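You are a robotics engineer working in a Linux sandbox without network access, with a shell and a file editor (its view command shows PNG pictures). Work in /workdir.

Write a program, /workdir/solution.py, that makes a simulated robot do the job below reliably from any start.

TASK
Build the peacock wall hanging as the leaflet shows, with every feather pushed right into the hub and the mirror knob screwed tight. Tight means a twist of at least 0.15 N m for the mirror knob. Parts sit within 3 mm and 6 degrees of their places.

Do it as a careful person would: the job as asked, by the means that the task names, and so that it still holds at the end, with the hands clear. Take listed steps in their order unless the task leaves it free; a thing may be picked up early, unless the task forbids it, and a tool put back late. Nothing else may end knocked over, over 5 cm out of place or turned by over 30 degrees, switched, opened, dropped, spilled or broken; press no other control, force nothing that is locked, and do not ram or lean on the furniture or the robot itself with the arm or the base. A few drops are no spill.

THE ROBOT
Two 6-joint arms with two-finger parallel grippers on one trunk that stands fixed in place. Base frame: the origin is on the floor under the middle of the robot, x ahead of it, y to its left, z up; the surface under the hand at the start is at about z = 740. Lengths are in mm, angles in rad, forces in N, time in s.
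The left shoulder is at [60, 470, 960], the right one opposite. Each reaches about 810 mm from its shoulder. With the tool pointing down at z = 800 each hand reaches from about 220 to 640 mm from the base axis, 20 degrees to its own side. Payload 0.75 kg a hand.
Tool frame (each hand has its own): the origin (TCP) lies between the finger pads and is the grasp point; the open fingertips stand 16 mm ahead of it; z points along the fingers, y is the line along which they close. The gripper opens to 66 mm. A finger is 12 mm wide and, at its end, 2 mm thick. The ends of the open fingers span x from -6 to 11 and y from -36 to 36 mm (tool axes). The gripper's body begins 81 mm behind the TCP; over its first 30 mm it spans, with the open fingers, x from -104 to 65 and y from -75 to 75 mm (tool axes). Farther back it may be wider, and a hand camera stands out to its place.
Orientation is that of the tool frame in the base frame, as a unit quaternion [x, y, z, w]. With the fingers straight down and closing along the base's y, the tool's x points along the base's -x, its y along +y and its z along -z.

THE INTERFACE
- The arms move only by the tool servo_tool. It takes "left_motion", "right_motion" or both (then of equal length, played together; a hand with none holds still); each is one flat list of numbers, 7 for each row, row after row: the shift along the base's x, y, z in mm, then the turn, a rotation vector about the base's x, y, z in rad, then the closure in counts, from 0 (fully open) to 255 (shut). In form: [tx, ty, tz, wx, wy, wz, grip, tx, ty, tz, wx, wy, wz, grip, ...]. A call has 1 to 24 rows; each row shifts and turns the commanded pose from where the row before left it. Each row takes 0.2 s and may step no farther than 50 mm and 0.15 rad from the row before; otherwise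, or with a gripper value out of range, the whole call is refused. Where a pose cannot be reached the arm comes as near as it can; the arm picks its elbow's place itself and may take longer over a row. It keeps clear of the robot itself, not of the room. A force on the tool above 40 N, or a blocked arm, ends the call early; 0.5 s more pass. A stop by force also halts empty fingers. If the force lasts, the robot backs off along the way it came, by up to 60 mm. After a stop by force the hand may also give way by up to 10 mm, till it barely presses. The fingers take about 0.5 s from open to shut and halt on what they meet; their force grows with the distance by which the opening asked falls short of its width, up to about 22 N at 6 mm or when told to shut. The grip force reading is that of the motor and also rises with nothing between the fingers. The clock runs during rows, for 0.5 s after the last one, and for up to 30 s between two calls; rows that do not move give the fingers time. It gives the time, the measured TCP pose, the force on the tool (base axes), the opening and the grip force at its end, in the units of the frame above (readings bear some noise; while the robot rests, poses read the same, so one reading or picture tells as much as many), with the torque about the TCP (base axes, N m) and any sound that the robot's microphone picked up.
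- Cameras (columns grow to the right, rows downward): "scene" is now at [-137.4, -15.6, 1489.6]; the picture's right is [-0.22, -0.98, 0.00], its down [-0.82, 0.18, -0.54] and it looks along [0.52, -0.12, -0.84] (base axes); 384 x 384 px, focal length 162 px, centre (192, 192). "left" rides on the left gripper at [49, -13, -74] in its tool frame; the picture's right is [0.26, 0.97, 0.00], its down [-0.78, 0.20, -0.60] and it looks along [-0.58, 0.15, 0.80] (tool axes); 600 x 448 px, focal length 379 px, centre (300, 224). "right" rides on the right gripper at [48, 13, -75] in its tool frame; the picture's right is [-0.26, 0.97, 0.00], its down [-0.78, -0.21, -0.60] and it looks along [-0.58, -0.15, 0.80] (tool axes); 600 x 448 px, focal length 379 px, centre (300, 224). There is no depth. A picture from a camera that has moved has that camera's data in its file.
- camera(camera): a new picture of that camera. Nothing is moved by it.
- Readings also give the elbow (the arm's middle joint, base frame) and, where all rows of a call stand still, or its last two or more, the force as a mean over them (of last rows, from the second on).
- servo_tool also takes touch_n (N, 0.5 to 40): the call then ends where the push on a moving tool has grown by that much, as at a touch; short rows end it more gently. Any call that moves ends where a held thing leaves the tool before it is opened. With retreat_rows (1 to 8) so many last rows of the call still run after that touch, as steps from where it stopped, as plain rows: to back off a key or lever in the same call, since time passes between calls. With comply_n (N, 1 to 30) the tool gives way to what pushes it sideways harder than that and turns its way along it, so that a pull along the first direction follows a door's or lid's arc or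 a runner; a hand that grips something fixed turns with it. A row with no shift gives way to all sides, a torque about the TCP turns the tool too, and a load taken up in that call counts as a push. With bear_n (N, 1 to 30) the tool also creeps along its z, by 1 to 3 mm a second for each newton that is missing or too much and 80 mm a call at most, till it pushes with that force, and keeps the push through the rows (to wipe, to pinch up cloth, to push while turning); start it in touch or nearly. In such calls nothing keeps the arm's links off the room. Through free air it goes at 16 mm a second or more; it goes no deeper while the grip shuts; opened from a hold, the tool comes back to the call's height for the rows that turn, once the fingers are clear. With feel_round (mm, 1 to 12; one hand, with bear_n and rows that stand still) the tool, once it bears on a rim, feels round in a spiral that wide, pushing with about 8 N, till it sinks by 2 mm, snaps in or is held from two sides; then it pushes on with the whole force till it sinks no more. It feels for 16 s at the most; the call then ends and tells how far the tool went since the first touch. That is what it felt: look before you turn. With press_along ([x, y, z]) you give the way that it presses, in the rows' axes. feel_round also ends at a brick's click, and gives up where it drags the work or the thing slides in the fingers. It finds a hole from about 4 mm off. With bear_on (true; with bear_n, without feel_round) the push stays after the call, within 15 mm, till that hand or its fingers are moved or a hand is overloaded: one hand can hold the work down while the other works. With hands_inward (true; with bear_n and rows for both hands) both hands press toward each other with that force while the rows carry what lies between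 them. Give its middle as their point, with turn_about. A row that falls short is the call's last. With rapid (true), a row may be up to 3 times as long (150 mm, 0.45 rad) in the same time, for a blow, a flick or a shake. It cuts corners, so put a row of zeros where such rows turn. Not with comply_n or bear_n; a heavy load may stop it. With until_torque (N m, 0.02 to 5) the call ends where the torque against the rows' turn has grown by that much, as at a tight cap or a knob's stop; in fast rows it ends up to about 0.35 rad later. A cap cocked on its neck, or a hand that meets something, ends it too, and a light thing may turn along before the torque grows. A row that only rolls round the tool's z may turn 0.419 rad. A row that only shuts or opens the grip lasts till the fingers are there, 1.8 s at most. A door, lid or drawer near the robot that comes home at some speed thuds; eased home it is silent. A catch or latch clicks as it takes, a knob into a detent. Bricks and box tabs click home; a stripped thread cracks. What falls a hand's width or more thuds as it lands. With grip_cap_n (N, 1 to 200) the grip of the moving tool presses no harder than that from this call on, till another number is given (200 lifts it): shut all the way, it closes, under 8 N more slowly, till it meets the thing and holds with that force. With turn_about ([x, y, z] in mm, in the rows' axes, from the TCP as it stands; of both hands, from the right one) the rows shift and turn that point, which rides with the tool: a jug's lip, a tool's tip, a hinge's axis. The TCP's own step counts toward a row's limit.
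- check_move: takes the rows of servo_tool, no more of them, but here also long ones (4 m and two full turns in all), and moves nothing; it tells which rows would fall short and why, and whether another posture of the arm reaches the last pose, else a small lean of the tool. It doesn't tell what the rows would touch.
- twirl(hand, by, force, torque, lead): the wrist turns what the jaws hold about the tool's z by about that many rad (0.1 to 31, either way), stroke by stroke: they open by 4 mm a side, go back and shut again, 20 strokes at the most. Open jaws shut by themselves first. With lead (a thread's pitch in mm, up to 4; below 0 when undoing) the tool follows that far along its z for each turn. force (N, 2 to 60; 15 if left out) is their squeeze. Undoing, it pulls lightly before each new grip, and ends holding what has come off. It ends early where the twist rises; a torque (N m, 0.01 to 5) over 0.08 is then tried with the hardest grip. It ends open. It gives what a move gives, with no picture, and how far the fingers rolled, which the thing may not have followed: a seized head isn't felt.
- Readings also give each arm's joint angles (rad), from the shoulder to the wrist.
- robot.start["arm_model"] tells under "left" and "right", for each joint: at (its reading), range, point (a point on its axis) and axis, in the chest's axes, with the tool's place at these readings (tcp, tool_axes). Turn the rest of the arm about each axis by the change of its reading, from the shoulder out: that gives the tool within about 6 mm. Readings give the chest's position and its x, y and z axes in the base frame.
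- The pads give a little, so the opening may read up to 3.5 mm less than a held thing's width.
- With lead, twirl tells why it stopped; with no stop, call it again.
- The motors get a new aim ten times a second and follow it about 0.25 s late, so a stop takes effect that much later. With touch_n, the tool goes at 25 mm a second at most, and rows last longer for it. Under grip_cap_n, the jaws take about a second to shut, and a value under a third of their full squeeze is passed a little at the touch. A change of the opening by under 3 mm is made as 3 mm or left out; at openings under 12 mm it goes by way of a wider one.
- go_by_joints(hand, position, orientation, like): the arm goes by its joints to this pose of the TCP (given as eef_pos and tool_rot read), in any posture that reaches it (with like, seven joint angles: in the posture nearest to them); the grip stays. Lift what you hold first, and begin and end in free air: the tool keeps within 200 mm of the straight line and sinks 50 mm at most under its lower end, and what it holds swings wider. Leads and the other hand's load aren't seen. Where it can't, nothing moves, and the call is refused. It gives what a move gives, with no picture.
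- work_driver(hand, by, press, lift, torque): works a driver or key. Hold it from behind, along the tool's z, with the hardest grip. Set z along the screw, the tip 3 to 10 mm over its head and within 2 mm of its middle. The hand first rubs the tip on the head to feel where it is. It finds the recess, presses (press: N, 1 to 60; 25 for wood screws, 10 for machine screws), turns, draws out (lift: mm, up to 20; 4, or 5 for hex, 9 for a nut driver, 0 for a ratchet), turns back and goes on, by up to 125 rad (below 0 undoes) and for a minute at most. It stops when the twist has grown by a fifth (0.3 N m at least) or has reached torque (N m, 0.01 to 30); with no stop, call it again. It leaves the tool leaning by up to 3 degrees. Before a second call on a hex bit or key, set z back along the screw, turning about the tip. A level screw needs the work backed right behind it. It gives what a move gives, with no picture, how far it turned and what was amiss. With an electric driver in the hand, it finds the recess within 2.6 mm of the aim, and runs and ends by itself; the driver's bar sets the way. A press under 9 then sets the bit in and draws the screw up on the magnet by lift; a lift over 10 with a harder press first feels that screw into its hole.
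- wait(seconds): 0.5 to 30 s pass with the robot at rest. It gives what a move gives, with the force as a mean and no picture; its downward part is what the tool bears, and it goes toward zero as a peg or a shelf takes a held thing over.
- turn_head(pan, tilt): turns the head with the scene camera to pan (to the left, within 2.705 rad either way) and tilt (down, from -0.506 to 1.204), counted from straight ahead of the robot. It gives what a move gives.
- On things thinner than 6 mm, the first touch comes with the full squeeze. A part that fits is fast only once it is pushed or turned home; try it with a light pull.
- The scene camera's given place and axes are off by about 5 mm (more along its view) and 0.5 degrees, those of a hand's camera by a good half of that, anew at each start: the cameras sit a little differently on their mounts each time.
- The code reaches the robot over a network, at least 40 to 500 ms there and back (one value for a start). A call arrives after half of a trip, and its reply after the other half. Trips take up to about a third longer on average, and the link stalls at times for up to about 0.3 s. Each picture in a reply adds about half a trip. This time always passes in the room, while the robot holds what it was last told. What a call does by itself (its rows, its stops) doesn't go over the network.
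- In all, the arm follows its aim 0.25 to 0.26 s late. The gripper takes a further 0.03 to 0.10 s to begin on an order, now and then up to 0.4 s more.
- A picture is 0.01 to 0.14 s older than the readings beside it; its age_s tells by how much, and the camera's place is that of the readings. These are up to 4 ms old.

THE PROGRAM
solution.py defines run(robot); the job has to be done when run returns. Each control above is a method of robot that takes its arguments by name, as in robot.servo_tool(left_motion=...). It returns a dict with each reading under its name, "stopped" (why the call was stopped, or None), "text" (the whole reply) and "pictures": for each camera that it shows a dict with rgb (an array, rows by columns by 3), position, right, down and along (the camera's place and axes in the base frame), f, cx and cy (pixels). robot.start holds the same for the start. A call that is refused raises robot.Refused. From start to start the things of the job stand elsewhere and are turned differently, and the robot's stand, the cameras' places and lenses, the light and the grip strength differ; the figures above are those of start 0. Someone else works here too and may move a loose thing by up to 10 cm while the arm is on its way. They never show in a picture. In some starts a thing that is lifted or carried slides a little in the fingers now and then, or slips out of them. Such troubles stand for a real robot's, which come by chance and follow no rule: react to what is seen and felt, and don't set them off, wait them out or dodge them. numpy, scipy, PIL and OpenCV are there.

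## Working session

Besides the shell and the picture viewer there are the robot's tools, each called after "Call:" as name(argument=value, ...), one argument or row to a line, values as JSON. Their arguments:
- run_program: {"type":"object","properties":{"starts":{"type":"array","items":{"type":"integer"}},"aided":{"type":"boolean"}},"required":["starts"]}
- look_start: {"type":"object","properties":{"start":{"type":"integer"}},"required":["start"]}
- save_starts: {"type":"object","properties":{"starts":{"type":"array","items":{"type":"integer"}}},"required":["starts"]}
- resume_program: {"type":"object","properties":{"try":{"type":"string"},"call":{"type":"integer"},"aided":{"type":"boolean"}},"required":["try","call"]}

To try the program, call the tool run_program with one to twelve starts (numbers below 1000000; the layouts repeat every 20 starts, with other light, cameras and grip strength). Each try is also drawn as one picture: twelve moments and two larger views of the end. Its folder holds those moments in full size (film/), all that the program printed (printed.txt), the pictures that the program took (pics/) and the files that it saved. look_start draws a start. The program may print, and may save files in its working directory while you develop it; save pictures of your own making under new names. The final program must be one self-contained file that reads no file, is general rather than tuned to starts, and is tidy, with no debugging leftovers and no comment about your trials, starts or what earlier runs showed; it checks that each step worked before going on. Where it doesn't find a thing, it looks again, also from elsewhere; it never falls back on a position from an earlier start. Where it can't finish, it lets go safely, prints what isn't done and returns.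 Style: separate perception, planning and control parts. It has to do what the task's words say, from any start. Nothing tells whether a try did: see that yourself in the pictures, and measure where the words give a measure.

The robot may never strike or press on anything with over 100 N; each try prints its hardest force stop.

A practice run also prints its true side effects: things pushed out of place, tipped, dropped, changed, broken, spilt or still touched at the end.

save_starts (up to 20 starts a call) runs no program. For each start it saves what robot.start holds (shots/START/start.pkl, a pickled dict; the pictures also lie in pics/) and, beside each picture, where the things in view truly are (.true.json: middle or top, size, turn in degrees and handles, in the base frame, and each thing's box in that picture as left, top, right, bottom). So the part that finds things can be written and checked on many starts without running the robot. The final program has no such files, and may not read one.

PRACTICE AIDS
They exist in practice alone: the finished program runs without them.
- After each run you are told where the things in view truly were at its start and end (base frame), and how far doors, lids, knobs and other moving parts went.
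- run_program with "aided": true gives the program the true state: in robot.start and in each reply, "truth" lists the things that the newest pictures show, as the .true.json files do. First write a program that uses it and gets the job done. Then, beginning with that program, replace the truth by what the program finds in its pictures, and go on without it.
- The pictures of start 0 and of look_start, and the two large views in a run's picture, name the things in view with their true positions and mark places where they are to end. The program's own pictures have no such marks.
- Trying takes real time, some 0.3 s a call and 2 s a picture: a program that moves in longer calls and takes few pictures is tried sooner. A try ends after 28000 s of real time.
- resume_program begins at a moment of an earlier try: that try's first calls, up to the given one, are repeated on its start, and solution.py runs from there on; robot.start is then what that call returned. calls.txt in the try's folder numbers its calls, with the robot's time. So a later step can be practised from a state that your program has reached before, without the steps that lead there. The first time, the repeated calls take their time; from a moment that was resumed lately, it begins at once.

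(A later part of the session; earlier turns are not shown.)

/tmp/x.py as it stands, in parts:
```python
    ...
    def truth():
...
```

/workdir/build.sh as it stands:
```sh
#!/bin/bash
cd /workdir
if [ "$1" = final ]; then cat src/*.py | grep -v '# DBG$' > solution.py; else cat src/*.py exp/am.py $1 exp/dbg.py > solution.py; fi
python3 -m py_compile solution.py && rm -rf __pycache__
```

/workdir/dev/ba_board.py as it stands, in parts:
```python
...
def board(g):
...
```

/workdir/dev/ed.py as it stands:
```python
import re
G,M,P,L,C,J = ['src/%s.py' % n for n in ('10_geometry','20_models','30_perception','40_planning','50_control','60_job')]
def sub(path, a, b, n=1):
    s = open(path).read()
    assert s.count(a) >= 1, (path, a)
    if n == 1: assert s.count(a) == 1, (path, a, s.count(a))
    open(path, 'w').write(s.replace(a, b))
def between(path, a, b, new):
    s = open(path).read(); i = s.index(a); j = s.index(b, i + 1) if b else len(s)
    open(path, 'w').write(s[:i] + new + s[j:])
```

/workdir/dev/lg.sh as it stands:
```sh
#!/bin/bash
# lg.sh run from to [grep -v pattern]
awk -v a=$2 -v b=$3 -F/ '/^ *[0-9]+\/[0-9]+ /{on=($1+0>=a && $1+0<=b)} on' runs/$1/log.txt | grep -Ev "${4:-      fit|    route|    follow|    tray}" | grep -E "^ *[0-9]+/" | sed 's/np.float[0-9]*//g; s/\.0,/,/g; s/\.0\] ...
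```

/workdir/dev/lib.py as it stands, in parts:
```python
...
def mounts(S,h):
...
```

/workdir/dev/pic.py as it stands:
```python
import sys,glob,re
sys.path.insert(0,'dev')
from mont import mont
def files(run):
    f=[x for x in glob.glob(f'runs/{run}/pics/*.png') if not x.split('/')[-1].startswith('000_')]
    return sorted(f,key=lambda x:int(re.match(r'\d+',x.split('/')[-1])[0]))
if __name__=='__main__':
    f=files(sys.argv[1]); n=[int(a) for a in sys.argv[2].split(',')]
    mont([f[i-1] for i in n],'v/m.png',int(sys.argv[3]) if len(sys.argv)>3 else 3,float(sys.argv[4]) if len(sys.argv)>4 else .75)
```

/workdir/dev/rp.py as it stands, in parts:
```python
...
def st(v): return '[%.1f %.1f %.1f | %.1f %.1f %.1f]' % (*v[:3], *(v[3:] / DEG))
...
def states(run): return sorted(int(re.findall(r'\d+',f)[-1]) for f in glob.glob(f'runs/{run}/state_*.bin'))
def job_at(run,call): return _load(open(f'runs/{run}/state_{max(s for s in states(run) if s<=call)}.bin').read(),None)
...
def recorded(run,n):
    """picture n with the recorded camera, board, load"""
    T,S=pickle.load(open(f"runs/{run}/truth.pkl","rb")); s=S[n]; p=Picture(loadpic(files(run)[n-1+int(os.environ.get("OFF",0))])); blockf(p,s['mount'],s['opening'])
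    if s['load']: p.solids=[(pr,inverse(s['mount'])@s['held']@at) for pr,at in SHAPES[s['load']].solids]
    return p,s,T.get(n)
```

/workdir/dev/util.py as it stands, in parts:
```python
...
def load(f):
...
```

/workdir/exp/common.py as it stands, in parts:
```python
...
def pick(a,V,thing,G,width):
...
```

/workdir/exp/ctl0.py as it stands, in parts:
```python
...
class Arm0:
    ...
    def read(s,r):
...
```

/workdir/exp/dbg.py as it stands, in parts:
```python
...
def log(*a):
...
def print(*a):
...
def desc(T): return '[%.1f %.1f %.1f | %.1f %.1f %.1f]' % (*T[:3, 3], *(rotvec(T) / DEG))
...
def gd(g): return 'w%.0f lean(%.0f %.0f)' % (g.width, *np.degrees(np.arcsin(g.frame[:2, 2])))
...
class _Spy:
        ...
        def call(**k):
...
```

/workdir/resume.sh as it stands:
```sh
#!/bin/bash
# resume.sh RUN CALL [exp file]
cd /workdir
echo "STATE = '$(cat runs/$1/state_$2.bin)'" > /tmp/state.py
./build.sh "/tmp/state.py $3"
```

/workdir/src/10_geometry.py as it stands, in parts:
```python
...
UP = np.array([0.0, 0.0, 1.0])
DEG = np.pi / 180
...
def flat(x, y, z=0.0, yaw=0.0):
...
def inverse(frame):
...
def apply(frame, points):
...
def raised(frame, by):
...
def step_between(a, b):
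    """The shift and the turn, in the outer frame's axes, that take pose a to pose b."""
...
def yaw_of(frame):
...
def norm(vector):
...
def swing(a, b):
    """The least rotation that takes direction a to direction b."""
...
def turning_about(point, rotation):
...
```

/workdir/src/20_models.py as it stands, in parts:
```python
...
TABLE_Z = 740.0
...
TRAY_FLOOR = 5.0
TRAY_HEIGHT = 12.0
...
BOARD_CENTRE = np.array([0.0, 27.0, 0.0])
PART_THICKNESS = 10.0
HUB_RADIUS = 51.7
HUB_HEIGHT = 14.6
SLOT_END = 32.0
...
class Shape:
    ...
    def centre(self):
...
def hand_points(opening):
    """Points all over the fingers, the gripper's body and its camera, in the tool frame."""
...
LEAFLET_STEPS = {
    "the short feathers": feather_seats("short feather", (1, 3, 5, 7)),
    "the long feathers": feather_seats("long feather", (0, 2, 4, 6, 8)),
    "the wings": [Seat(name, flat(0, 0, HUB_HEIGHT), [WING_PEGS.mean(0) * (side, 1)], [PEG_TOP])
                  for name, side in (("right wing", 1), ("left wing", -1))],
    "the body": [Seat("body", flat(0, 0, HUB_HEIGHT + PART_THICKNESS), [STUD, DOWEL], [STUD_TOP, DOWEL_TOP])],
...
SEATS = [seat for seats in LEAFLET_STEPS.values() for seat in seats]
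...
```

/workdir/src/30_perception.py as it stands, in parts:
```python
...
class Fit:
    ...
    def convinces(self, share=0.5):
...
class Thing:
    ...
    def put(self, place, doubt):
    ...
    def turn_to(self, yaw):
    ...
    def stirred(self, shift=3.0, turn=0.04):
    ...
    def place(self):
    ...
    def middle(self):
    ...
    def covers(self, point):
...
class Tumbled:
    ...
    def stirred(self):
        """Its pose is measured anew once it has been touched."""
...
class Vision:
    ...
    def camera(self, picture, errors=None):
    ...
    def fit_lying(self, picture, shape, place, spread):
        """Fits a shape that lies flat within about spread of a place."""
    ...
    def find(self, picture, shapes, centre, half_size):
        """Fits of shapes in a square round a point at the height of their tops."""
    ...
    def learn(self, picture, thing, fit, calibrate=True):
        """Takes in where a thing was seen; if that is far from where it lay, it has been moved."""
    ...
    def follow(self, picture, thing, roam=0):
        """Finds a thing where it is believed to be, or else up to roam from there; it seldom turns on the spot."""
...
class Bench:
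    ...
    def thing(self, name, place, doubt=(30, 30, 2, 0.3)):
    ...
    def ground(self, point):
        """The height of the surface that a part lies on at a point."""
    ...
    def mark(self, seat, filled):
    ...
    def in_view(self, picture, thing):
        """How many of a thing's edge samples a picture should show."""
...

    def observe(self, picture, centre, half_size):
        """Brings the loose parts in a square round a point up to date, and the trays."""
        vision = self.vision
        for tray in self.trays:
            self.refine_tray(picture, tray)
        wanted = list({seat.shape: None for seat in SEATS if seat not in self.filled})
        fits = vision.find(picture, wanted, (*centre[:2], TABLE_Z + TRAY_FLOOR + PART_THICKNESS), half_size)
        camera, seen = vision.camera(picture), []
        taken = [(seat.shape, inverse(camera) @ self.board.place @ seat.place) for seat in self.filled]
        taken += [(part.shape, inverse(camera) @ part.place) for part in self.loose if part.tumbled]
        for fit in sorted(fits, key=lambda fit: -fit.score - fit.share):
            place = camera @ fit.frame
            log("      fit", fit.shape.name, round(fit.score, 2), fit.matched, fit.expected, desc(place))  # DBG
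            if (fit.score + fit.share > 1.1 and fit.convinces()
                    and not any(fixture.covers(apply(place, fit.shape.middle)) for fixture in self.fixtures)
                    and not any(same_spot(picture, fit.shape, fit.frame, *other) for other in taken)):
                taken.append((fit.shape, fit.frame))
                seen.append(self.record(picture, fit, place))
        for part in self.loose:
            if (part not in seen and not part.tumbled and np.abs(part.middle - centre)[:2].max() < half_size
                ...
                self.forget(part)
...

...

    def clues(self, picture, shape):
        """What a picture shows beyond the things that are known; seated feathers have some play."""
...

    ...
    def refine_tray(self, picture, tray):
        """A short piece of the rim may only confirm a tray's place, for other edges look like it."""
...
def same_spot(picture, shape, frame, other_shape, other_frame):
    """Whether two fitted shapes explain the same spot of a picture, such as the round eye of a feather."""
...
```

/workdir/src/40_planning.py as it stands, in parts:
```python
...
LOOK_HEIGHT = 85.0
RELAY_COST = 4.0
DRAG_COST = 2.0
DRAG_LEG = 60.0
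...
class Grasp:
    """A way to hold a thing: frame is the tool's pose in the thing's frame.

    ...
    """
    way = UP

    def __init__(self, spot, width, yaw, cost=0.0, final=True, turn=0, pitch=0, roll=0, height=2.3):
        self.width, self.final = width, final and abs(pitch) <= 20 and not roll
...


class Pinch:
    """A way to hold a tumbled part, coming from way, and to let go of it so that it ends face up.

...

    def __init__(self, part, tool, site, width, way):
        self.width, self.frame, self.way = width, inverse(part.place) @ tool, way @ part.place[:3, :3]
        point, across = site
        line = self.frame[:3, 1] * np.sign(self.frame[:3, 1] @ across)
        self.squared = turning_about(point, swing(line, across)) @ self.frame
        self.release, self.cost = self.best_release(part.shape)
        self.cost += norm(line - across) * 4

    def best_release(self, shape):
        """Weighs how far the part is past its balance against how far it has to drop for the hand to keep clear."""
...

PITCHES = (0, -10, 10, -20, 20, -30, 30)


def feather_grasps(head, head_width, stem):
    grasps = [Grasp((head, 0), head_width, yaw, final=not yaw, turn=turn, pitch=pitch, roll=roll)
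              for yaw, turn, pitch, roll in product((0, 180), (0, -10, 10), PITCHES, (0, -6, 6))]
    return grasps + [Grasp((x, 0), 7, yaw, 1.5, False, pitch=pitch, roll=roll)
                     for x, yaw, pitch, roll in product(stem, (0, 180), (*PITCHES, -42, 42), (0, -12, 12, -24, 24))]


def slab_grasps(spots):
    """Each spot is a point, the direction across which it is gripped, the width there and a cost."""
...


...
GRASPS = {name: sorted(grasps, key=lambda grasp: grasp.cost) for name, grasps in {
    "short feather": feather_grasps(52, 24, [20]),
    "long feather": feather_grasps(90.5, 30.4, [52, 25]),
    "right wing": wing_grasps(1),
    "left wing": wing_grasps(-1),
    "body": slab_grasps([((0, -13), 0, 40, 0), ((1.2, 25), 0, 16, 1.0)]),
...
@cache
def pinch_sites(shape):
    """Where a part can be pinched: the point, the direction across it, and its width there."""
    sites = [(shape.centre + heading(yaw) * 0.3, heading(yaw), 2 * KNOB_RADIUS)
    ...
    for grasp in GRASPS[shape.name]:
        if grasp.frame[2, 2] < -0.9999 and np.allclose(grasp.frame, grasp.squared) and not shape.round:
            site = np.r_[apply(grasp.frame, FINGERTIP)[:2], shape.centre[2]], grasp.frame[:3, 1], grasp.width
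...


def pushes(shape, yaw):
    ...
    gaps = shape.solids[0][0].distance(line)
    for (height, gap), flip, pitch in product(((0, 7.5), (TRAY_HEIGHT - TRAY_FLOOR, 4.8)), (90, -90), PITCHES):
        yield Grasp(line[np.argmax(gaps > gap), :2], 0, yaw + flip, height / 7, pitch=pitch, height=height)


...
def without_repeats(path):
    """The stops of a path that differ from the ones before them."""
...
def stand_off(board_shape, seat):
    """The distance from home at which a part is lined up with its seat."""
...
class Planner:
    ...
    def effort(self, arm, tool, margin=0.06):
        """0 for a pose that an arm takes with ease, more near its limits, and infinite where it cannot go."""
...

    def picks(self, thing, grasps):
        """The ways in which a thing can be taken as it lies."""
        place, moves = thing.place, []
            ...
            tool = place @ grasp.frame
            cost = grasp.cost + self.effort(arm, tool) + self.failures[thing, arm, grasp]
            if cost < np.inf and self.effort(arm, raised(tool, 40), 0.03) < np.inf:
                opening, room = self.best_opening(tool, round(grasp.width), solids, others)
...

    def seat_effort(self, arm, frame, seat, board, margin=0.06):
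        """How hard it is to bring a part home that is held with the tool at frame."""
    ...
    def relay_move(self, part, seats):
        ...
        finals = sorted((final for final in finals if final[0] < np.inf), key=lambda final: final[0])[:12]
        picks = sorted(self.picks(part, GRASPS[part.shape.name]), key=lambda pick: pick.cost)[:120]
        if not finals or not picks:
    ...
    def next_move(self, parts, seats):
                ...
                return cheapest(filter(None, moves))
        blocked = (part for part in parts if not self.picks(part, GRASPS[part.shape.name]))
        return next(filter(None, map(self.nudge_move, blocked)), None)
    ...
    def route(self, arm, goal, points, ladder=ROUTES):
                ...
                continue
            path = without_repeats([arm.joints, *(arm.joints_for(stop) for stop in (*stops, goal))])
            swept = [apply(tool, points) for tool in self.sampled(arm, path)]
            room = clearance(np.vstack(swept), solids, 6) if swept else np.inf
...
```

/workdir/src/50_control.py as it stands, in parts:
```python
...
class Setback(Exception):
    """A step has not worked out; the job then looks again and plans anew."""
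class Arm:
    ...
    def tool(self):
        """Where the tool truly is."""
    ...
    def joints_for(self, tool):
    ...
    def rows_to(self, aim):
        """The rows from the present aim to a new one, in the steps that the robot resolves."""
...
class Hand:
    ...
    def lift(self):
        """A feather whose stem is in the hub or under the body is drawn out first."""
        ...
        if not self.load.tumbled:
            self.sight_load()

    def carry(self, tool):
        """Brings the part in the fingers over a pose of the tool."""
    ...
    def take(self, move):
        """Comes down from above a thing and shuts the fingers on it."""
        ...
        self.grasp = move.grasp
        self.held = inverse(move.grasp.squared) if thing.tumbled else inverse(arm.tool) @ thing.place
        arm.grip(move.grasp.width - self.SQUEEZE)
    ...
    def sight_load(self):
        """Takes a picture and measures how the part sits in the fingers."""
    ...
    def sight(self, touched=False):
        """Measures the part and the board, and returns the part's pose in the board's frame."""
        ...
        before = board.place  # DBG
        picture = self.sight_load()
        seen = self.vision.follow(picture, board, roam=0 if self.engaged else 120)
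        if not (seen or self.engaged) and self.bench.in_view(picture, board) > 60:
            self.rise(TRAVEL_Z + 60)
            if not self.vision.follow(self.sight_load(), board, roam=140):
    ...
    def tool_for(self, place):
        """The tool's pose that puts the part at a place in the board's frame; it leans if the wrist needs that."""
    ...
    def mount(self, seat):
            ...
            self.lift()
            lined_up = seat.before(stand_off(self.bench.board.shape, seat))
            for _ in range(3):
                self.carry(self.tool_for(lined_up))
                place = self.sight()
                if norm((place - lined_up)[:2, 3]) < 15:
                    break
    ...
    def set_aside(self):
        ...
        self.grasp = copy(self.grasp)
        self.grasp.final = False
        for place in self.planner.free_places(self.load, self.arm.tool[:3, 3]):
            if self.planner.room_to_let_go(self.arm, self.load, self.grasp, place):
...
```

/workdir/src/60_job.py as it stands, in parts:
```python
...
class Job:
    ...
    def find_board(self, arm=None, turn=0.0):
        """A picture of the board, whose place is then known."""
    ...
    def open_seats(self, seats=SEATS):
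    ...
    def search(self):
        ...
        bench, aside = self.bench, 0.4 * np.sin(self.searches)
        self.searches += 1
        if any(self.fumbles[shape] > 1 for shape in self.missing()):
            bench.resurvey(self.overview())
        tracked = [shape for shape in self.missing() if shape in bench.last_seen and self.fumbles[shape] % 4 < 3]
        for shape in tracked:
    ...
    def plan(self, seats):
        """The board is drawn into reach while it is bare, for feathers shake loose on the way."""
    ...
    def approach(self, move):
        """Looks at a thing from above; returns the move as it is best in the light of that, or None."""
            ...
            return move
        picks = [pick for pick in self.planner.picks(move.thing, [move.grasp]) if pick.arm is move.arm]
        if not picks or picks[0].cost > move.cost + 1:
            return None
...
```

```bash
cd /workdir && cp -r src /tmp/src_066 && cat > /tmp/e1.py <<'E'
exec(open('dev/ed.py').read())
sub(L,'''@cache
def pinch_sites(shape):''','''@cache
def far_grasps(shape):
    """Steep and slanting grasps of a feather's stem; the feather swings into line as the fingers shut."""
    stem = {"short feather": (10, 22), "long feather": (10, 25, 40, 55)}.get(shape.name, ())
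    ways = product(stem, (0, 180), (0, -15, 15, -30, 30), (*PITCHES, -42, 42), (0, -12, 12, -24, 24, -34, 34))
    grasps = (Grasp((x, 0), 7, yaw, 1.5, False, turn, pitch, roll) for x, yaw, turn, pitch, roll in ways)
    return [grasp for grasp in grasps
            if grasp.frame[2, 2] > -0.9 and apply(grasp.frame, hand_points(0))[:, 2].min() > 1]


@cache
def pinch_sites(shape):''')
sub(L,'''    def picks(self, thing, grasps):
        """The ways in which a thing can be taken as it lies."""''','''    def picks(self, thing, grasps, margin=0.06):
        """The ways in which a thing can be taken as it lies."""''')
sub(L,'''            cost = grasp.cost + self.effort(arm, tool) + self.failures[thing, arm, grasp]
            if cost < np.inf and self.effort(arm, raised(tool, 40), 0.03) < np.inf:''','''            cost = grasp.cost + self.effort(arm, tool, margin) + self.failures[thing, arm, grasp]
            if cost < np.inf and self.effort(arm, raised(tool, 40), margin / 2) < np.inf:''')
sub(L,'''    def seat_effort(self''','''    def any_picks(self, part):
        """The ways to take a part; where there is no easy one, those that go to the arm's limits."""
        grasps = GRASPS[part.shape.name]
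        return self.picks(part, grasps) or self.picks(part, grasps + far_grasps(part.shape), LEAST_MARGIN)

    def seat_effort(self''')
sub(L,"picks = sorted(self.picks(part, GRASPS[part.shape.name]), key=lambda pick: pick.cost)[:120]","picks = sorted(self.any_picks(part), key=lambda pick: pick.cost)[:120]")
sub(L,"if not self.picks(part, GRASPS[part.shape.name]))","if not self.any_picks(part))")
sub(L,"RELAY_COST = 4.0\n","LEAST_MARGIN = 0.015\nRELAY_COST = 4.0\n")
sub(L,'''    for (height, gap), flip, pitch in product(((0, 7.5), (TRAY_HEIGHT - TRAY_FLOOR, 4.8)), (90, -90), PITCHES):''','''    levels = ((0, 7.5), (TRAY_HEIGHT - TRAY_FLOOR, 4.8))
    for (height, gap), flip, pitch in product(levels, (90, -90), (*PITCHES, -42, 42)):''')
E
python3 /tmp/e1.py; time python3 dev/t_far.py "range(20)" | grep -v '^[0-9]* $'
```

```text
6 F long feather [756, 394] yaw51 d700 leaf[68, 263]; F long feather [740, 402] yaw67 d683 leaf[52, 271]; nP left wing [555, -71] yaw-66 d636 leaf[-148, -195]
7 F long feather [760, 370] yaw-122 d706 leaf[53, 489]; nnnnn long feather [788, 321] yaw-154 d743 leaf[81, 440]; X long feather [787, 267] yaw-124 d754 leaf[80, 386]; F long feather [748, 381] yaw-113 d693 leaf[41, 500]
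12 X long feather [827, 310] yaw-137 d783 leaf[144, 361]; X long feather [824, 378] yaw-139 d770 leaf[144, 429]; nnX long feather [781, 294] yaw-154 d742 leaf[98, 347]; F long feather [758, 263] yaw-142 d728 leaf[74, 317]
15 F long feather [780, 420] yaw-81 d721 leaf[32, 316]; F long feather [771, 393] yaw-77 d715 leaf[25, 288]
16 nnnnn long feather [800, 437] yaw-123 d740 leaf[-4, 363]; F long feather [795, 448] yaw-133 d735 leaf[-12, 373]; F long feather [779, 444] yaw-114 d719 leaf[-26, 365]; X right wing [679, -170] yaw-74 d687 leaf[3, -256]
18 F long feather [777, 361] yaw-88 d725 leaf[-19, 327]; F long feather [781, 424] yaw-107 d722 leaf[-28, 390]; F long feather [740, 389] yaw-101 d685 leaf[-60, 347]; F long feather [741, 369] yaw-100 d688 leaf[-56, 328]
19 X long feather [814, 334] yaw126 d766 leaf[138, 370]; X long feather [802, 271] yaw132 d767 leaf[126, 307]; X long feather [772, 223] yaw130 d753 leaf[96, 259]
Counter({'P': 150, 'F': 13, 'X': 7, 'nnnnn': 2, 'nP': 1, 'nnX': 1})
real	0m44.882s
user	0m46.362s
sys	0m0.460s
```

```bash
cd /workdir && for f in runs/*/log.txt; do awk -v f=$f '/MOVE/{on=($0 ~ /w7 lean/); if(on) print substr(f,6,14), $0} on&&/in hand|release|grip |PRINT/{print "     ",$0}' $f; done | sed 's/ feather/F/; s/  */ /g' | cut -c1-150 | tail -70
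```

```text
 290/093 in hand 24 36 [0.1 -0.9 2.2 | 0.7 0.3 0.4] 5.8
 294/094 in hand 24 36 [0.1 -0.8 2.2 | 0.7 0.3 0.2] 5.8
 296/094 release [454.7 51.9 742.0 | -0.1 -0.0 -90.0] [-0.5 -1.1 1.5 | -0.1 0.1 -0.0]
062_start4418/ 305/096 MOVE left longF [713.1 466.3 739.8 | -0.0 -0.0 -100.6] w7 lean(0 24) cost 9.6 [505.5 -14.1 740.0 | -0.0 -0.0 -120.0] 
 313/098 grip 5.7 7
 315/099 in hand 25 46 [0.4 -1.0 -2.2 | 1.1 0.1 0.5] 5.7
 319/100 in hand 30 46 [0.1 -0.2 -0.9 | 0.5 0.0 0.0] 5.7
 321/100 release [505.3 -16.9 745.9 | 0.3 -0.4 -120.1] [-0.3 -2.8 5.3 | -0.1 -0.4 -0.1]
062_start5506/ 338/109 MOVE left longF [670.8 389.4 740.4 | 0.0 0.0 45.1] w7 lean(10 -12) cost 7.9 [585.5 367.0 745.0 | 0.0 0.0 90.0] 
 346/111 grip 5.7 7
 348/112 in hand 37 39 [-0.3 0.1 2.8 | -8.9 0.6 0.9] 5.7
 351/113 in hand 38 39 [5.0 0.1 0.2 | -0.9 0.2 -0.3] 5.7
 353/113 release [589.4 366.5 750.2 | -0.8 -0.5 90.1] [3.6 -0.4 4.6 | -0.1 -0.8 0.1]
062_start5510/ 143/050 MOVE right shortF [359.6 -250.6 745.1 | 0.0 0.0 167.0] w7 lean(0 -0) cost 6.5 [316.1 -242.3 745.0 | 0.0 0.0 -60.0] 
 150/052 grip 5.9 7
 152/053 in hand 78 87 [0.5 1.5 0.2 | 0.6 0.2 -0.6] 5.9
 155/054 in hand 80 87 [-0.0 -0.1 -0.1 | 0.2 -0.1 0.2] 5.9
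 157/054 release [315.8 -243.4 745.7 | -0.3 0.3 -59.7] [-0.1 -1.1 0.2 | -0.1 0.4 0.3]
066_start8801/ 304/096 MOVE left longF [483.5 410.5 745.6 | 0.0 0.0 -58.4] w7 lean(0 -0) cost 8.6 [297.5 44.1 740.0 | 0.0 0.0 120.0] 
 312/098 grip 5.9 7
 314/099 in hand 50 61 [0.6 -0.2 0.8 | 0.4 0.7 0.2] 5.9
 317/100 in hand 50 61 [0.1 0.2 0.4 | 0.0 0.3 -0.2] 5.9
 319/100 release [296.4 47.0 739.0 | 0.6 -0.4 119.8] [-0.9 2.8 -1.1 | 0.5 0.2 -0.2]
066_start8806/ 427/128 MOVE left longF [671.2 390.3 740.2 | 0.0 0.0 45.1] w7 lean(10 -12) cost 9.1 [586.3 367.0 745.0 | 0.0 0.0 90.0] 
 435/130 grip 0.0 7
 435/130 PRINT Setback: the fingers missed the longF
 450/137 PRINT Setback: nothing in reach would help
 456/140 PRINT Setback: nothing in reach would help
 462/143 PRINT Setback: nothing in reach would help
 468/146 PRINT Setback: nothing in reach would help
 474/149 PRINT Setback: nothing in reach would help
 480/152 PRINT Setback: nothing in reach would help
 480/152 PRINT Giving up: the same step has failed again and again
 481/152 PRINT Not done: the longFs, the wings, the body, the mirror knob, tightening the knob.
066_start8807/ 306/110 MOVE left longF [751.6 341.3 739.7 | -0.0 -0.0 -126.1] w7 lean(-18 24) cost 11.7 [373.8 165.9 740.0 | -0.0 -0.0 -120.0] 
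 314/112 grip 5.8 7
 316/113 in hand 26 70 [0.1 -5.8 -0.8 | 4.6 1.7 4.4] 5.8
 319/114 in hand 30 69 [1.5 -0.7 0.5 | 2.4 1.6 -0.8] 5.8
 321/114 release [375.4 163.4 746.4 | 0.0 -0.5 -120.0] [1.6 -2.4 6.1 | -0.4 -0.2 -0.0]
066_start8809/ 213/074 MOVE left longF [637.4 417.7 739.8 | -0.0 -0.0 -101.3] w7 lean(10 -0) cost 6.1 [431.1 15.9 750.0 | 0.0 0.0 -60.0] 
 220/076 grip 5.8 7
 222/077 in hand 26 26 [4.8 1.8 1.7 | 0.6 0.3 -0.5] 5.8
 227/078 in hand 26 26 [-0.2 0.1 1.5 | 0.4 0.3 0.2] 5.8
 229/078 release [432.4 15.1 752.9 | -0.2 0.0 -59.9] [1.4 -0.7 2.4 | -0.1 0.1 0.1]
066_start8810/ 131/044 MOVE right shortF [359.0 -251.1 744.9 | 0.0 0.0 166.6] w7 lean(0 -0) cost 11.9 [266.9 -32.0 750.0 | 0.0 0.0 90.0] 
 138/046 grip 5.7 7
 140/047 in hand 78 85 [0.7 -1.5 0.3 | 0.3 0.3 -0.1] 5.7
 142/048 in hand 76 85 [-0.0 0.2 -0.1 | -0.1 -0.2 -0.3] 5.7
 144/048 release [266.0 -32.6 752.5 | -0.3 0.3 89.9] [-0.9 -0.5 1.9 | -0.4 -0.0 -0.1]
066_start8812/ 160/055 MOVE right shortF [443.7 -258.5 745.3 | 0.0 0.0 163.7] w7 lean(0 -0) cost 5.8 [383.2 -270.0 745.0 | 0.0 0.0 0.0] 
 167/057 grip 5.9 7
 169/058 in hand 76 82 [-0.1 -0.9 -0.4 | 0.5 0.2 -0.4] 5.9
 172/059 in hand 76 82 [-0.0 0.1 -0.2 | 0.2 -0.1 -0.1] 5.9
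 174/059 release [384.9 -268.5 745.9 | 0.2 -0.2 0.1] [1.7 1.5 0.5 | 0.2 -0.2 0.1]
066_start8815/ 336/108 MOVE left longF [676.9 469.3 739.6 | 0.0 0.0 -84.9] w7 lean(10 12) cost 9.1 [532.1 45.9 740.0 | -0.0 -0.0 -120.0] 
 344/110 grip 5.7 7
 346/111 in hand 13 24 [-4.9 3.5 -0.6 | 0.4 -0.4 -2.0] 5.7
 350/112 in hand 13 24 [-4.9 3.5 -0.6 | 0.4 -0.3 -1.9] 5.7
 352/112 release [529.6 47.5 739.5 | -0.1 1.0 -120.2] [-2.3 1.4 -1.1 | 0.7 0.5 -0.2]
066_start8818/ 321/098 MOVE left longF [714.0 464.8 740.1 | -0.0 -0.0 -100.8] w7 lean(0 24) cost 10.3 [399.0 -86.5 750.0 | 0.0 0.0 150.0] 
 328/100 grip 5.9 7
 330/101 in hand 8 15 [0.5 1.5 0.2 | -0.3 -0.2 0.1] 5.9
 338/102 in hand 4 18 [0.9 -1.7 0.9 | 0.0 -0.3 -0.9] 5.9
 340/102 release [403.2 -90.8 765.7 | -1.3 1.4 150.4] [3.9 -4.0 14.5 | -1.3 -0.7 0.4]
066_start8818/ 438/131 MOVE left longF [370.8 -12.3 771.3 | 158.0 58.9 -10.0] w7 lean(40 0) cost 13.9 [459.0 296.5 745.0 | -0.0 -0.0 -150.0] TUMBLED
 443/131 grip 0.0 7
 443/131 PRINT Setback: the fingers missed the longF
066_start8818/ 450/134 MOVE left longF [376.4 8.9 788.0 | 136.8 69.9 -2.4] w7 lean(44 0) cost 4.8 [487.2 93.5 740.0 | 0.0 0.0 30.0] TUMBLED
 455/134 grip 0.0 7
 455/134 PRINT Setback: the fingers missed the longF
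```

```bash
cd /workdir && dev/lg.sh 066_start8818 321 372 '      fit|    tray' 260; sed -n '330,341p' runs/066_start8818/calls.txt | cut -c1-260; python3 - <<'E'
import pickle,numpy as np
T,S=pickle.load(open('runs/066_start8818/truth.pkl','rb'))
for k in range(95,108):
    if k in T: print(k,S.get(k,{}).get('call'),[(t['name'][:9],t['centre'],t['yaw'],t['tilt']) for t in T[k] if 'board' in t['name']])
E
```

```text
 321/098 follow board 186 220
 321/098 check longF 125 140 180
 321/098 review 5 longF [-0.6 -0.0 -0.0 | 0.0 -0.0 0] error 0.0
 321/098 MOVE left longF [714.0 464.8 740.1 | -0.0 -0.0 -100.8] w7 lean(0 24) cost 10.3 [399.0 -86.5 750.0 | 0.0 0.0 150] 
 321/098 route 0 inf 24
 323/099 observe [('longF', [702, 413, 750], -101)]
 325/100 follow longF 169 180
 327/100 down [-0.6 1.6 -0.2 | 0.2 0.3 0.1] 25
 328/100 grip 5.9 7
 330/101 in hand 8 15 [0.5 1.5 0.2 | -0.3 -0.2 0.1] 5.9
 330/101 route 828.0 500 24
 330/101 carry [776, 776, 777, 778, 780, 781, 783, 785, 785, 785, 785, 785, 785, 785, 785, 785, 785, 786, 786, 786, 785, 787, 787, 787, 786, 786, 786, 785, 796, 796, 795, 795, 800, 806, 818, 825, 826, 826, 827, 816, 813, 811, 809, 808, 808, 808, 808, 808, 808,
 338/102 in hand 4 18 [0.9 -1.7 0.9 | 0.0 -0.3 -0.9] 5.9
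 340/102 release [403.2 -90.8 765.7 | -1.3 1.4 150.4] [3.9 -4.0 14.5 | -1.3 -0.7 0.4]
 343/102 MOVE right longF [403.2 -90.8 750.0 | 0.0 0.0 150.4] w30 lean(0 -0) cost 0.0 seat 4 
 343/102 route 0 inf 24
 345/102 route 0 inf 24
 347/103 follow longF 6 173
 347/103 observe [('longF', [416, -90, 753], -28)]
 347/103 RETRY approach
 347/103 MOVE right longF [369.2 -64.3 743.0 | 0.0 0.0 -28.4] w30 lean(0 -0) cost 0.0 seat 4 
 347/103 route 0 inf 24
 349/104 observe [('longF', [410, -88, 753], -29)]
 351/105 follow longF 124 152
 353/105 down [-1.5 0.4 -0.8 | 0.1 0.4 0.1] 48
 354/105 grip 28.6 30.4
 356/106 in hand 108 140 [2.0 0.9 10.7 | -0.6 7.0 -0.4] 28.6
 356/106 route 828.0 500 24
 356/106 carry [798, 802, 802, 800, 799, 797, 795, 793, 792, 791, 791, 790, 798, 797, 796, 799, 798, 797]
 358/107 in hand 106 143 [2.3 1.3 11.5 | 0.3 7.3 -0.9] 28.6
 358/107 RETRY alias 45 61
 358/107 follow board 50 211
 360/108 in hand 77 156 [13.9 3.3 27.7 | -1.4 19.8 -1.7] 28.3
 360/108 follow board 33 266
 360/108 PRINT Setback: the board does not show
 362/109 in hand 80 150 [6.2 -0.5 6.2 | 0.3 5.7 0.2] 28.3
 362/109 route 828.0 500 19
 362/109 carry [833, 834, 834, 835, 836, 837, 838, 838, 836, 828]
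 364/110 in hand 103 144 [-10.4 -30.4 -16.1 | 11.6 -12.6 15.6] 28.3
 366/110 release [329.8 -113.5 750.9 | 0.6 -0.3 -0.1] [-0.4 6.0 11.0 | 0.6 -0.3 -0.1]
 369/110 MOVE right longF [329.8 -113.5 740.0 | 0.0 0.0 -0.1] w30 lean(-10 -0) cost 0.4 seat 4 
 369/110 route 0 inf 24
 371/111 observe [('longF', [379, -111, 754], -5), ('longF', [366, -56, 755], 33)]
330 595.2 s camera
331 601.0 s servo_tool
332 606.4 s servo_tool
333 611.9 s servo_tool
334 617.5 s servo_tool
335 622.9 s servo_tool
336 628.3 s servo_tool
337 629.5 s servo_tool
338 629.6 s camera
339 630.9 s servo_tool
340 633.1 s servo_tool
341 633.9 s servo_tool
95 311 [('peacock b', [372.0, 39.0, 766.0], -93.0, 0)]
96 313 [('peacock b', [372.0, 39.0, 766.0], -93.0, 0)]
97 316 [('peacock b', [371.0, 41.0, 766.0], -93.0, 0)]
98 321 [('peacock b', [370.0, 41.0, 766.0], -93.0, 0)]
99 323 [('peacock b', [370.0, 41.0, 766.0], -93.0, 0)]
100 325 [('peacock b', [370.0, 41.0, 766.0], -93.0, 0)]
101 330 [('peacock b', [370.0, 41.0, 766.0], -93.0, 0)]
102 338 [('peacock b', [377.0, -40.0, 766.0], -79.0, 0)]
103 347 [('peacock b', [377.0, -40.0, 766.0], -79.0, 0)]
104 349 [('peacock b', [377.0, -40.0, 766.0], -79.0, 0)]
105 351 [('peacock b', [377.0, -40.0, 766.0], -79.0, 0)]
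106 356 [('peacock b', [374.0, -38.0, 778.0], -78.0, 7)]
107 358 [('peacock b', [357.0, -17.0, 784.0], -128.0, 6)]
```

```bash
cd /workdir && cat > /tmp/x.py <<'E'
def resumed(job):
    b,pl=job.bench,job.planner
    seats=job.open_seats(LEAFLET_STEPS["the long feathers"])
    move=job.plan(seats)
    print(move.arm.side,gd(move.grasp),move.grasp.frame[:3,3].round(),desc(move.place))
    job.approach(move); hand=job.active; arm=hand.arm
    hand.take(move); hand.lift()
    def send(aims):
        rows = [row for aim in aims for row in arm.rows_to(aim)]
        for first in range(0, len(rows), 8):
            arm.call(arm.robot.servo_tool, **{arm.side + "_motion": np.ravel(rows[first:first + 8]).tolist()})
            f=arm.reply['left_ft_force']
            if arm.tool[1,3]<260:
                r=arm.robot.camera(camera='scene')
                log('TRK',arm.tool[:3,3].round(),apply(arm.tool@hand.held,[(0,0,0),(106,0,0)]).round().tolist(),np.round(f),[(t['centre'],t['yaw'],t['tilt']) for t in r['truth'] if 'board' in t['name'] or t['name']=='long feather' and t['centre'][2]>760])
    arm.send=send
    hand.carry(move.place@move.grasp.release)
E
./resume.sh 066_start8818 321 /tmp/x.py
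```

```text
(no output)
```

Call:
resume_program(
  try="066_start8818",
  call=321,
  aided=true,
)

```text
start 8818: the program ran to its end; ended at 639 s after 45 calls; force stops 0; side effects: pc long5 is still touched; picture: runs/068_start8818/film.png
truly, at the start (base frame, mm): peacock board middle [472.0, -3.0, 766.0], turned -94.0 degrees; long feather middle [371.0, 335.0, 750.0], turned -87.0 degrees; short feather middle [396.0, -218.0, 750.0], turned -1.0 degrees; long feather middle [429.0, 338.0, 750.0], turned -87.0 degrees; short feather middle [395.0, -274.0, 750.0], turned -1.0 degrees; long feather middle [487.0, 340.0, 750.0], turned -87.0 degrees; short feather middle [394.0, -330.0, 750.0], turned -1.0 degrees; long feather middle [545.0, 343.0, 750.0], turned -87.0 degrees; short feather middle [393.0, -386.0, 750.0], turned -1.0 degrees; long feather middle [698.0, 411.0, 745.0], turned -101.0 degrees; peacock wing middle [503.0, -218.0, 750.0], turned -14.0 degrees; peacock wing middle [594.0, -258.0, 750.0], turned -91.0 degrees; peacock body middle [570.0, -372.0, 750.0], turned -91.0 degrees; mirror knob middle [467.0, -369.0, 752.0], turned -91.0 degrees; peacock piece tray middle [494.0, -303.0, 746.0], turned -91.0 degrees
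truly, at the end (base frame, mm): peacock board middle [370.0, 41.0, 766.0], turned -93.0 degrees; long feather middle [393.0, 94.0, 755.0], turned 37.0 degrees; short feather middle [360.0, 99.0, 755.0], turned 60.0 degrees; long feather middle [388.0, -14.0, 755.0], turned -43.0 degrees; long feather middle [345.0, 126.0, 755.0], turned 77.0 degrees; short feather middle [355.0, -14.0, 755.0], turned -62.0 degrees; long feather middle [344.0, -62.0, 785.0], turned 148.0 degrees; peacock wing middle [503.0, -218.0, 750.0], turned -14.0 degrees; peacock wing middle [594.0, -258.0, 750.0], turned -91.0 degrees; peacock body middle [570.0, -372.0, 750.0], turned -91.0 degrees; mirror knob middle [467.0, -369.0, 752.0], turned -91.0 degrees; peacock piece tray middle [494.0, -303.0, 746.0], turned -91.0 degrees; long feather tray middle [487.0, 340.0, 746.0], turned -87.0 degrees
 321/000 left w7 lean(0 24) [28. -5. 20.] [399.0 -86.5 750.0 | 0.0 0.0 150.
{} moves 0 [366, 20] real 60 cpu 5
```

```bash
cd /workdir && grep -E "TRK|PRINT" runs/068_start8818/log.txt | sed 's/\.0//g' | cut -c1-220
```

```text
 321/000 PRINT left w7 lean(0 24) [28. -5. 20.] [399 -86.5 750 | 0 0 150]
 334/004 TRK [572. 240. 787.] [[593, 255, 765], [511, 188, 765]] [ 6. -2. -4.] [([370, 41, 766], -93, 0), ([551, 216, 770], -142, 16)]
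 336/005 TRK [457.  92. 801.] [[483, 92, 779], [377, 88, 780]] [ 0. -0. -4.] [([370, 41, 766], -93, 0), ([426, 84, 785], -179, 17)]
 338/006 TRK [343.  12. 832.] [[366, 4, 807], [262, 26, 819]] [ 6. -6. -3.] [([370, 41, 766], -93, 0), ([309, 9, 818], 168, 21)]
 340/007 TRK [328.  24. 829.] [[333, 39, 799], [275, -38, 842]] [ 7. -6. -3.] [([370, 41, 766], -93, 0), ([305, -2, 823], -126, 27)]
 342/008 TRK [311.  38. 827.] [[289, 49, 804], [343, -39, 829]] [ 6. -7. -4.] [([370, 41, 766], -93, 0), ([316, 9, 816], -57, 29)]
 344/009 TRK [294.  52. 824.] [[265, 37, 812], [369, 40, 790]] [ 4. -5. -3.] [([370, 41, 766], -93, 0), ([311, 46, 802], 3, 26)]
 346/010 TRK [278.  69. 821.] [[272, 37, 812], [306, 128, 770]] [ 4. -5. -3.] [([370, 41, 766], -93, 0), ([278, 84, 795], 70, 21)]
 348/011 TRK [261.  86. 819.] [[279, 64, 800], [206, 139, 788]] [ 5. -6. -3.] [([370, 41, 766], -93, 0), ([234, 98, 800], 134, 19)]
 350/012 TRK [266.  77. 822.] [[274, 47, 809], [250, 145, 777]] [-3.  5.  1.] [([370, 41, 766], -93, 0), ([252, 94, 798], 103, 19)]
 352/013 TRK [279.  58. 822.] [[258, 32, 813], [341, 87, 775]] [-4.  5.  2.] [([370, 41, 766], -93, 0), ([291, 65, 797], 34, 24)]
 354/014 TRK [292.  41. 821.] [[262, 41, 804], [354, -12, 806]] [-5.  6.  2.] [([370, 41, 766], -93, 0), ([306, 21, 806], -28, 26)]
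 356/015 TRK [304.  23. 819.] [[295, 40, 791], [289, -58, 831]] [-5.  6.  1.] [([370, 41, 766], -93, 0), ([294, -8, 813], -93, 30)]
 358/016 TRK [316.   8. 816.] [[333, 14, 787], [236, -14, 820]] [-5.  6.  1.] [([370, 41, 766], -93, 0), ([283, -5, 810], -166, 28)]
 360/017 TRK [331. -12. 810.] [[353, -27, 788], [261, 26, 789]] [-6.  8.  1.] [([370, 41, 766], -93, 0), ([301, -6, 795], 148, 23)]
 362/018 TRK [355. -45. 809.] [[376, -61, 787], [285, -7, 788]] [-8. 10.  1.] [([370, 41, 766], -93, 0), ([324, -39, 794], 147, 24)]
 364/019 TRK [373. -67. 800.] [[394, -82, 778], [303, -28, 779]] [-8. 13.  1.] [([370, 41, 766], -93, 0), ([343, -60, 785], 148, 23)]
 366/020 TRK [375. -69. 800.] [[396, -84, 778], [305, -30, 779]] [-7. 12.  0.] [([370, 41, 766], -93, 0), ([344, -62, 785], 148, 23)]
```

```bash
cd /workdir && grep -n "def convinces" -A6 src/30_perception.py && cat > /tmp/e2.py <<'E'
exec(open('dev/ed.py').read())
sub(L,'''    way = UP

    def __init__(self, spot''','''    way, aligns = UP, False

    def __init__(self, spot''')
sub(L,'''class Pinch:
''','''def lined_up(frame, point, across):
    """The tool's pose on a part that has swung about a point until the fingers lie flat on its sides."""
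    line = frame[:3, 1] * np.sign(frame[:3, 1] @ across)
    return turning_about(point, swing(line, across)) @ frame


class StemGrasp(Grasp):
    """A way to hold a feather by its stem, which lines up with the fingers as they shut."""
    aligns = True

    def __init__(self, x, yaw, turn, pitch, roll):
        super().__init__((x, 0), STEM_WIDTH, yaw, 1.5, False, turn, pitch, roll)
        self.squared = self.release = lined_up(self.frame, np.array([x, 0, PART_THICKNESS / 2]), np.eye(3)[1])


class Pinch:
''')
sub(L,'''    final = False
    UPS''','''    final, aligns = False, True
    UPS''')
sub(L,'''        point, across = site
        line = self.frame[:3, 1] * np.sign(self.frame[:3, 1] @ across)
        self.squared = turning_about(point, swing(line, across)) @ self.frame
        self.release, self.cost = self.best_release(part.shape)
        self.cost += norm(line - across) * 4
''','''        self.squared = lined_up(self.frame, *site)
        self.release, self.cost = self.best_release(part.shape)
        self.cost += norm((self.frame - self.squared)[:3, 1]) * 4
''')
between(L,'PITCHES = (0, -10','def slab_grasps','''PITCHES = (0, -10, 10, -20, 20, -30, 30)
STEEP_PITCHES = (*PITCHES, -42, 42)


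def feather_grasps(head, head_width, stem):
    grasps = [Grasp((head, 0), head_width, yaw, final=not yaw, turn=turn, pitch=pitch, roll=roll)
              for yaw, turn, pitch, roll in product((0, 180), (0, -10, 10), PITCHES, (0, -6, 6))]
    return grasps + [StemGrasp(*way) for way in product(stem, (0, 180), [0], STEEP_PITCHES, (0, -12, 12, -24, 24))]


''')
between(L,'''@cache
def far_grasps''','''@cache
def pinch_sites''','''@cache
def far_grasps(shape):
    """Grasps of a feather's stem with the hand leaning far over."""
    stem = {"short feather": (10, 22), "long feather": (10, 25, 40, 55)}.get(shape.name, ())
    ways = product(stem, (0, 180), (0, -15, 15, -30, 30), STEEP_PITCHES, (0, -12, 12, -24, 24, -34, 34))
    return [grasp for grasp in (StemGrasp(*way) for way in ways) if grasp.frame[2, 2] > -0.9
            and all(apply(frame, hand_points(0))[:, 2].min() > 1 for frame in (grasp.frame, grasp.release))]


''')
sub(L,"product(levels, (90, -90), (*PITCHES, -42, 42))","product(levels, (90, -90), STEEP_PITCHES)")
sub(L,"if grasp.frame[2, 2] < -0.9999 and np.allclose(grasp.frame, grasp.squared) and not shape.round:","if grasp.frame[2, 2] < -0.9999 and np.allclose(grasp.frame, grasp.squared) and not shape.round:")
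sub(M,"PART_THICKNESS = 10.0\n","PART_THICKNESS = 10.0\nSTEM_WIDTH = 7.0\n")
sub(L,'''            path = without_repeats([arm.joints, *(arm.joints_for(stop) for stop in (*stops, goal))])
''','''            path = [arm.joints, *map(arm.joints_for, (*stops, goal))]
            for joints, end in zip(path[1:], (path[0], path[0], path[-1], path[-1])):
                if abs(joints[5] - end[5]) > np.pi:
                    joints[5] = end[5]
            path = without_repeats(path)
''')
sub(C,"inverse(move.grasp.squared) if thing.tumbled else","inverse(move.grasp.squared) if move.grasp.aligns else")
sub(C,'''            self.sight_load()
            levelled''','''            picture = self.sight_load()
            if self.bench.in_view(picture, self.bench.board) > 60 and self.bench.shows_board_moved(picture):
                raise Setback("the board has moved")
            levelled''')
sub(C,'''            lined_up = seat.before(stand_off(self.bench.board.shape, seat))
            for _ in range(3):
                self.carry(self.tool_for(lined_up))
                place = self.sight()
                if norm((place - lined_up)[:2, 3]) < 15:''','''            ready = seat.before(stand_off(self.bench.board.shape, seat))
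            for _ in range(3):
                self.carry(self.tool_for(ready))
                place = self.sight()
                if norm((place - ready)[:2, 3]) < 15:''')
between(P,'    def observe(self, picture','    def clues(self','''    def shows_board_moved(self, picture):
        """Looks for the board in a picture, and tells whether it is well away from where it was."""
        before = self.board.place
        self.board.stirred()
        self.vision.follow(picture, self.board, roam=140)
        log("    board moved", st(step_between(before, self.board.place)))  # DBG
        return norm(step_between(before, self.board.place) * (1, 1, 0, 0, 0, 100)) > 10

    def observe(self, picture, centre, half_size):
        """Brings the loose parts in a square round a point up to date, and the trays.

        A part that turns up anew may be a seated one on a board that has been moved.
        """
        vision = self.vision
        for tray in self.trays:
            self.refine_tray(picture, tray)
        wanted = list({seat.shape: None for seat in SEATS if seat not in self.filled})
        fits = vision.find(picture, wanted, (*centre[:2], TABLE_Z + TRAY_FLOOR + PART_THICKNESS), half_size)
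        found = self.loose_among(picture, fits)
        if (self.filled and any(not self.lying_at(fit.shape, place) for fit, place in found)
                and self.shows_board_moved(picture)):
            found = self.loose_among(picture, fits)
        seen = [self.record(picture, fit, place) for fit, place in found]
        for part in self.loose:
            if (part not in seen and not part.tumbled and np.abs(part.middle - centre)[:2].max() < half_size
                    and self.in_view(picture, part) > 0.5 * len(part.shape.edges) and not vision.follow(picture, part)
                    and vision.fit_lying(picture, part.shape, part.place, 4).share < 0.35):
                self.forget(part)
        log("    observe", [(p.shape.name, p.middle.round().tolist(), round(yaw_of(p.place) / DEG)) for p in seen])  # DBG

    def loose_among(self, picture, fits):
        """The good fits that no seated or tumbled part and no better fit explains, each with its place."""
        camera, found = self.vision.camera(picture), []
        taken = [(seat.shape, inverse(camera) @ self.board.place @ seat.place) for seat in self.filled]
        taken += [(part.shape, inverse(camera) @ part.place) for part in self.loose if part.tumbled]
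        for fit in sorted(fits, key=lambda fit: -fit.score - fit.share):
            place = camera @ fit.frame
            log("      fit", fit.shape.name, round(fit.score, 2), fit.matched, fit.expected, desc(place))  # DBG
            if (fit.score + fit.share > 1.1 and fit.convinces()
                    and not any(fixture.covers(apply(place, fit.shape.middle)) for fixture in self.fixtures)
                    and not any(same_spot(picture, fit.shape, fit.frame, *other) for other in taken)):
                taken.append((fit.shape, fit.frame))
                found.append((fit, place))
        return found

    def lying_at(self, shape, place):
        """The loose parts that are believed to lie flat about where a shape is at a place."""
        return [part for part in self.loose if not part.tumbled and np.linalg.norm(
            (apply(part.place, part.shape.landmarks) - apply(place, shape.landmarks))[:, :2], axis=1).min() < 18]

    def forget(self, part):
        self.loose = [other for other in self.loose if other is not part]
        self.last_seen[part.shape] = part.middle

    def record(self, picture, fit, place):
        there = self.lying_at(fit.shape, place)
        part = next((part for part in there if part.shape is fit.shape), None) or self.thing(fit.shape.name, place)
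        part.put(flat(*place[:2, 3], self.ground(apply(place, fit.shape.middle)), yaw_of(place)), (10, 10, 1.5, 0.2))
        self.vision.learn(picture, part, fit)
        if part.shape.round:
            part.turn_to(yaw_of(self.board.place))
        self.loose = [other for other in self.loose if other not in there] + [part]
        return part

''')
sub(J,'''        self.searches += 1
''','''        self.searches += 1
        if bench.filled:
            self.find_board()
''')
sub(J,'''        picks = [pick for pick in self.planner.picks(move.thing, [move.grasp]) if pick.arm is move.arm]
''','''        picks = [pick for pick in self.planner.picks(move.thing, [move.grasp], LEAST_MARGIN) if pick.arm is move.arm]
''')
E
python3 /tmp/e2.py; cat > /tmp/a3.py <<'E'
exec(open('dev/rp.py').read())
def log(*a): print(*a) if 'fit' not in a[0] else None
run='066_start8818'
for n,call in ((102,321),(103,343),(104,347)):
    job=job_at(run,call); b=job.bench
    p,s,T=recorded(run,n)
    arm=[a for a in job.hands if a.side==s['side']][0]; p.arm=arm; p.joints=s['joints']; job.vision.mounts[arm]=s['mount']
    print(n,'in view',b.in_view(p,b.board),desc(b.board.place))
    if n==102: print(b.shows_board_moved(p))
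    else: b.observe(p,np.array([357,-65,750.]),130)
    print(b.board.middle, yaw_of(b.board.place)/DEG)
E
python3 /tmp/a3.py
```

```text
109:    def convinces(self, share=0.5):
110-        return self.share > share and self.matched >= 25
111-
112-    def twisted(self, twist):
113-        return self.guess @ pose(twist[:3]) @ turning_about(self.shape.middle, rot(twist[3:]))
114-
115-    def twist_to(self, frame):
102 in view 7 [330.5 43.8 750.9 | -0.0 -0.0 -92.5]
    follow board 51 58
    board moved [7.5 -90.6 -0.2 | 0.0 0.0 13.7]
True
[382.08 -38.18 750.64] -78.87491848074399
103 in view 143 [330.4 43.9 750.9 | -0.0 -0.0 -92.5]
    tray 53 61 [504.3 -316.2 740.7 | 0.0 0.0 1.8]
    follow board 165 227
    board moved [6.7 -89.7 -0.4 | 0.0 0.0 13.3]
    follow long feather 6 175
    observe []
[381.33 -37.36 750.46] -79.2217059768233
104 in view 282 [330.5 43.9 750.8 | -0.0 -0.0 -92.5]
    observe [('long feather', [410.0, -87.0, 754.0], -29)]
[375.49  41.91 750.74] -92.53146280704297
```

```bash
cd /workdir && cat > dev/t_moved.py <<'E'
exec(open('dev/rp.py').read())
for run in sys.argv[1:]:
    T,S=pickle.load(open(f"runs/{run}/truth.pkl","rb")); st_=states(run); cnt=Counter(); t0=time.time()
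    for n,s in S.items():
        if s['board'] is None or s['call']<st_[0] or s['load'] and n%2: continue
        job=job_at(run,s['call']); b=job.bench
        p,_,t=recorded(run,n)
        arm=[a for a in job.hands if a.side==s['side']][0]; p.arm=arm; p.joints=s['joints']; job.vision.mounts[arm]=s['mount']
        job.vision.belief.mean[job.vision.belief.slots[arm]]=s['offsets']
        b.board.put(s['board'],(1,1,.5,.01)); b.filled=tuple(SEATS[i] for i in s['filled']); b.mark(None,False)
        iv=b.in_view(p,b.board)
        if iv>150: continue
        info=[]
        def log(*a): info.append(a)
        moved=b.shows_board_moved(p); cnt[iv>60,moved]+=1
        if moved: print(run,n,s['load'],'inview',iv,info[-2:],[(x['centre'],x['yaw']) for x in t or [] if 'board' in x['name']],apply(b.board.place,(0,45,0)).round())
    print(run,dict(cnt),time.time()-t0,flush=True)
E
(python3 dev/t_moved.py 066_start8801 066_start8803 066_start8807 066_start8809 > /tmp/m1.txt 2>&1 &) ; python3 dev/t_moved.py 066_start8810 066_start8812 066_start8815 066_start8816 2>&1 | cut -c1-260; sleep 20; cut -c1-260 /tmp/m1.txt
```

```text
066_start8810 {(False, False): 49, (True, False): 29} 16.799283027648926
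066_start8812 {(False, False): 61, (True, False): 17} 17.916176080703735
066_start8815 {(False, False): 45, (True, False): 22} 16.659259796142578
066_start8816 {(False, False): 54, (True, False): 19} 17.015509843826294
066_start8801 {(False, False): 53, (True, False): 16} 14.83185601234436
066_start8803 {(False, False): 46, (True, False): 14} 14.66350793838501
066_start8807 {(False, False): 55, (True, False): 20} 20.337117910385132
066_start8809 {(False, False): 40, (True, False): 25} 14.315063238143921
```

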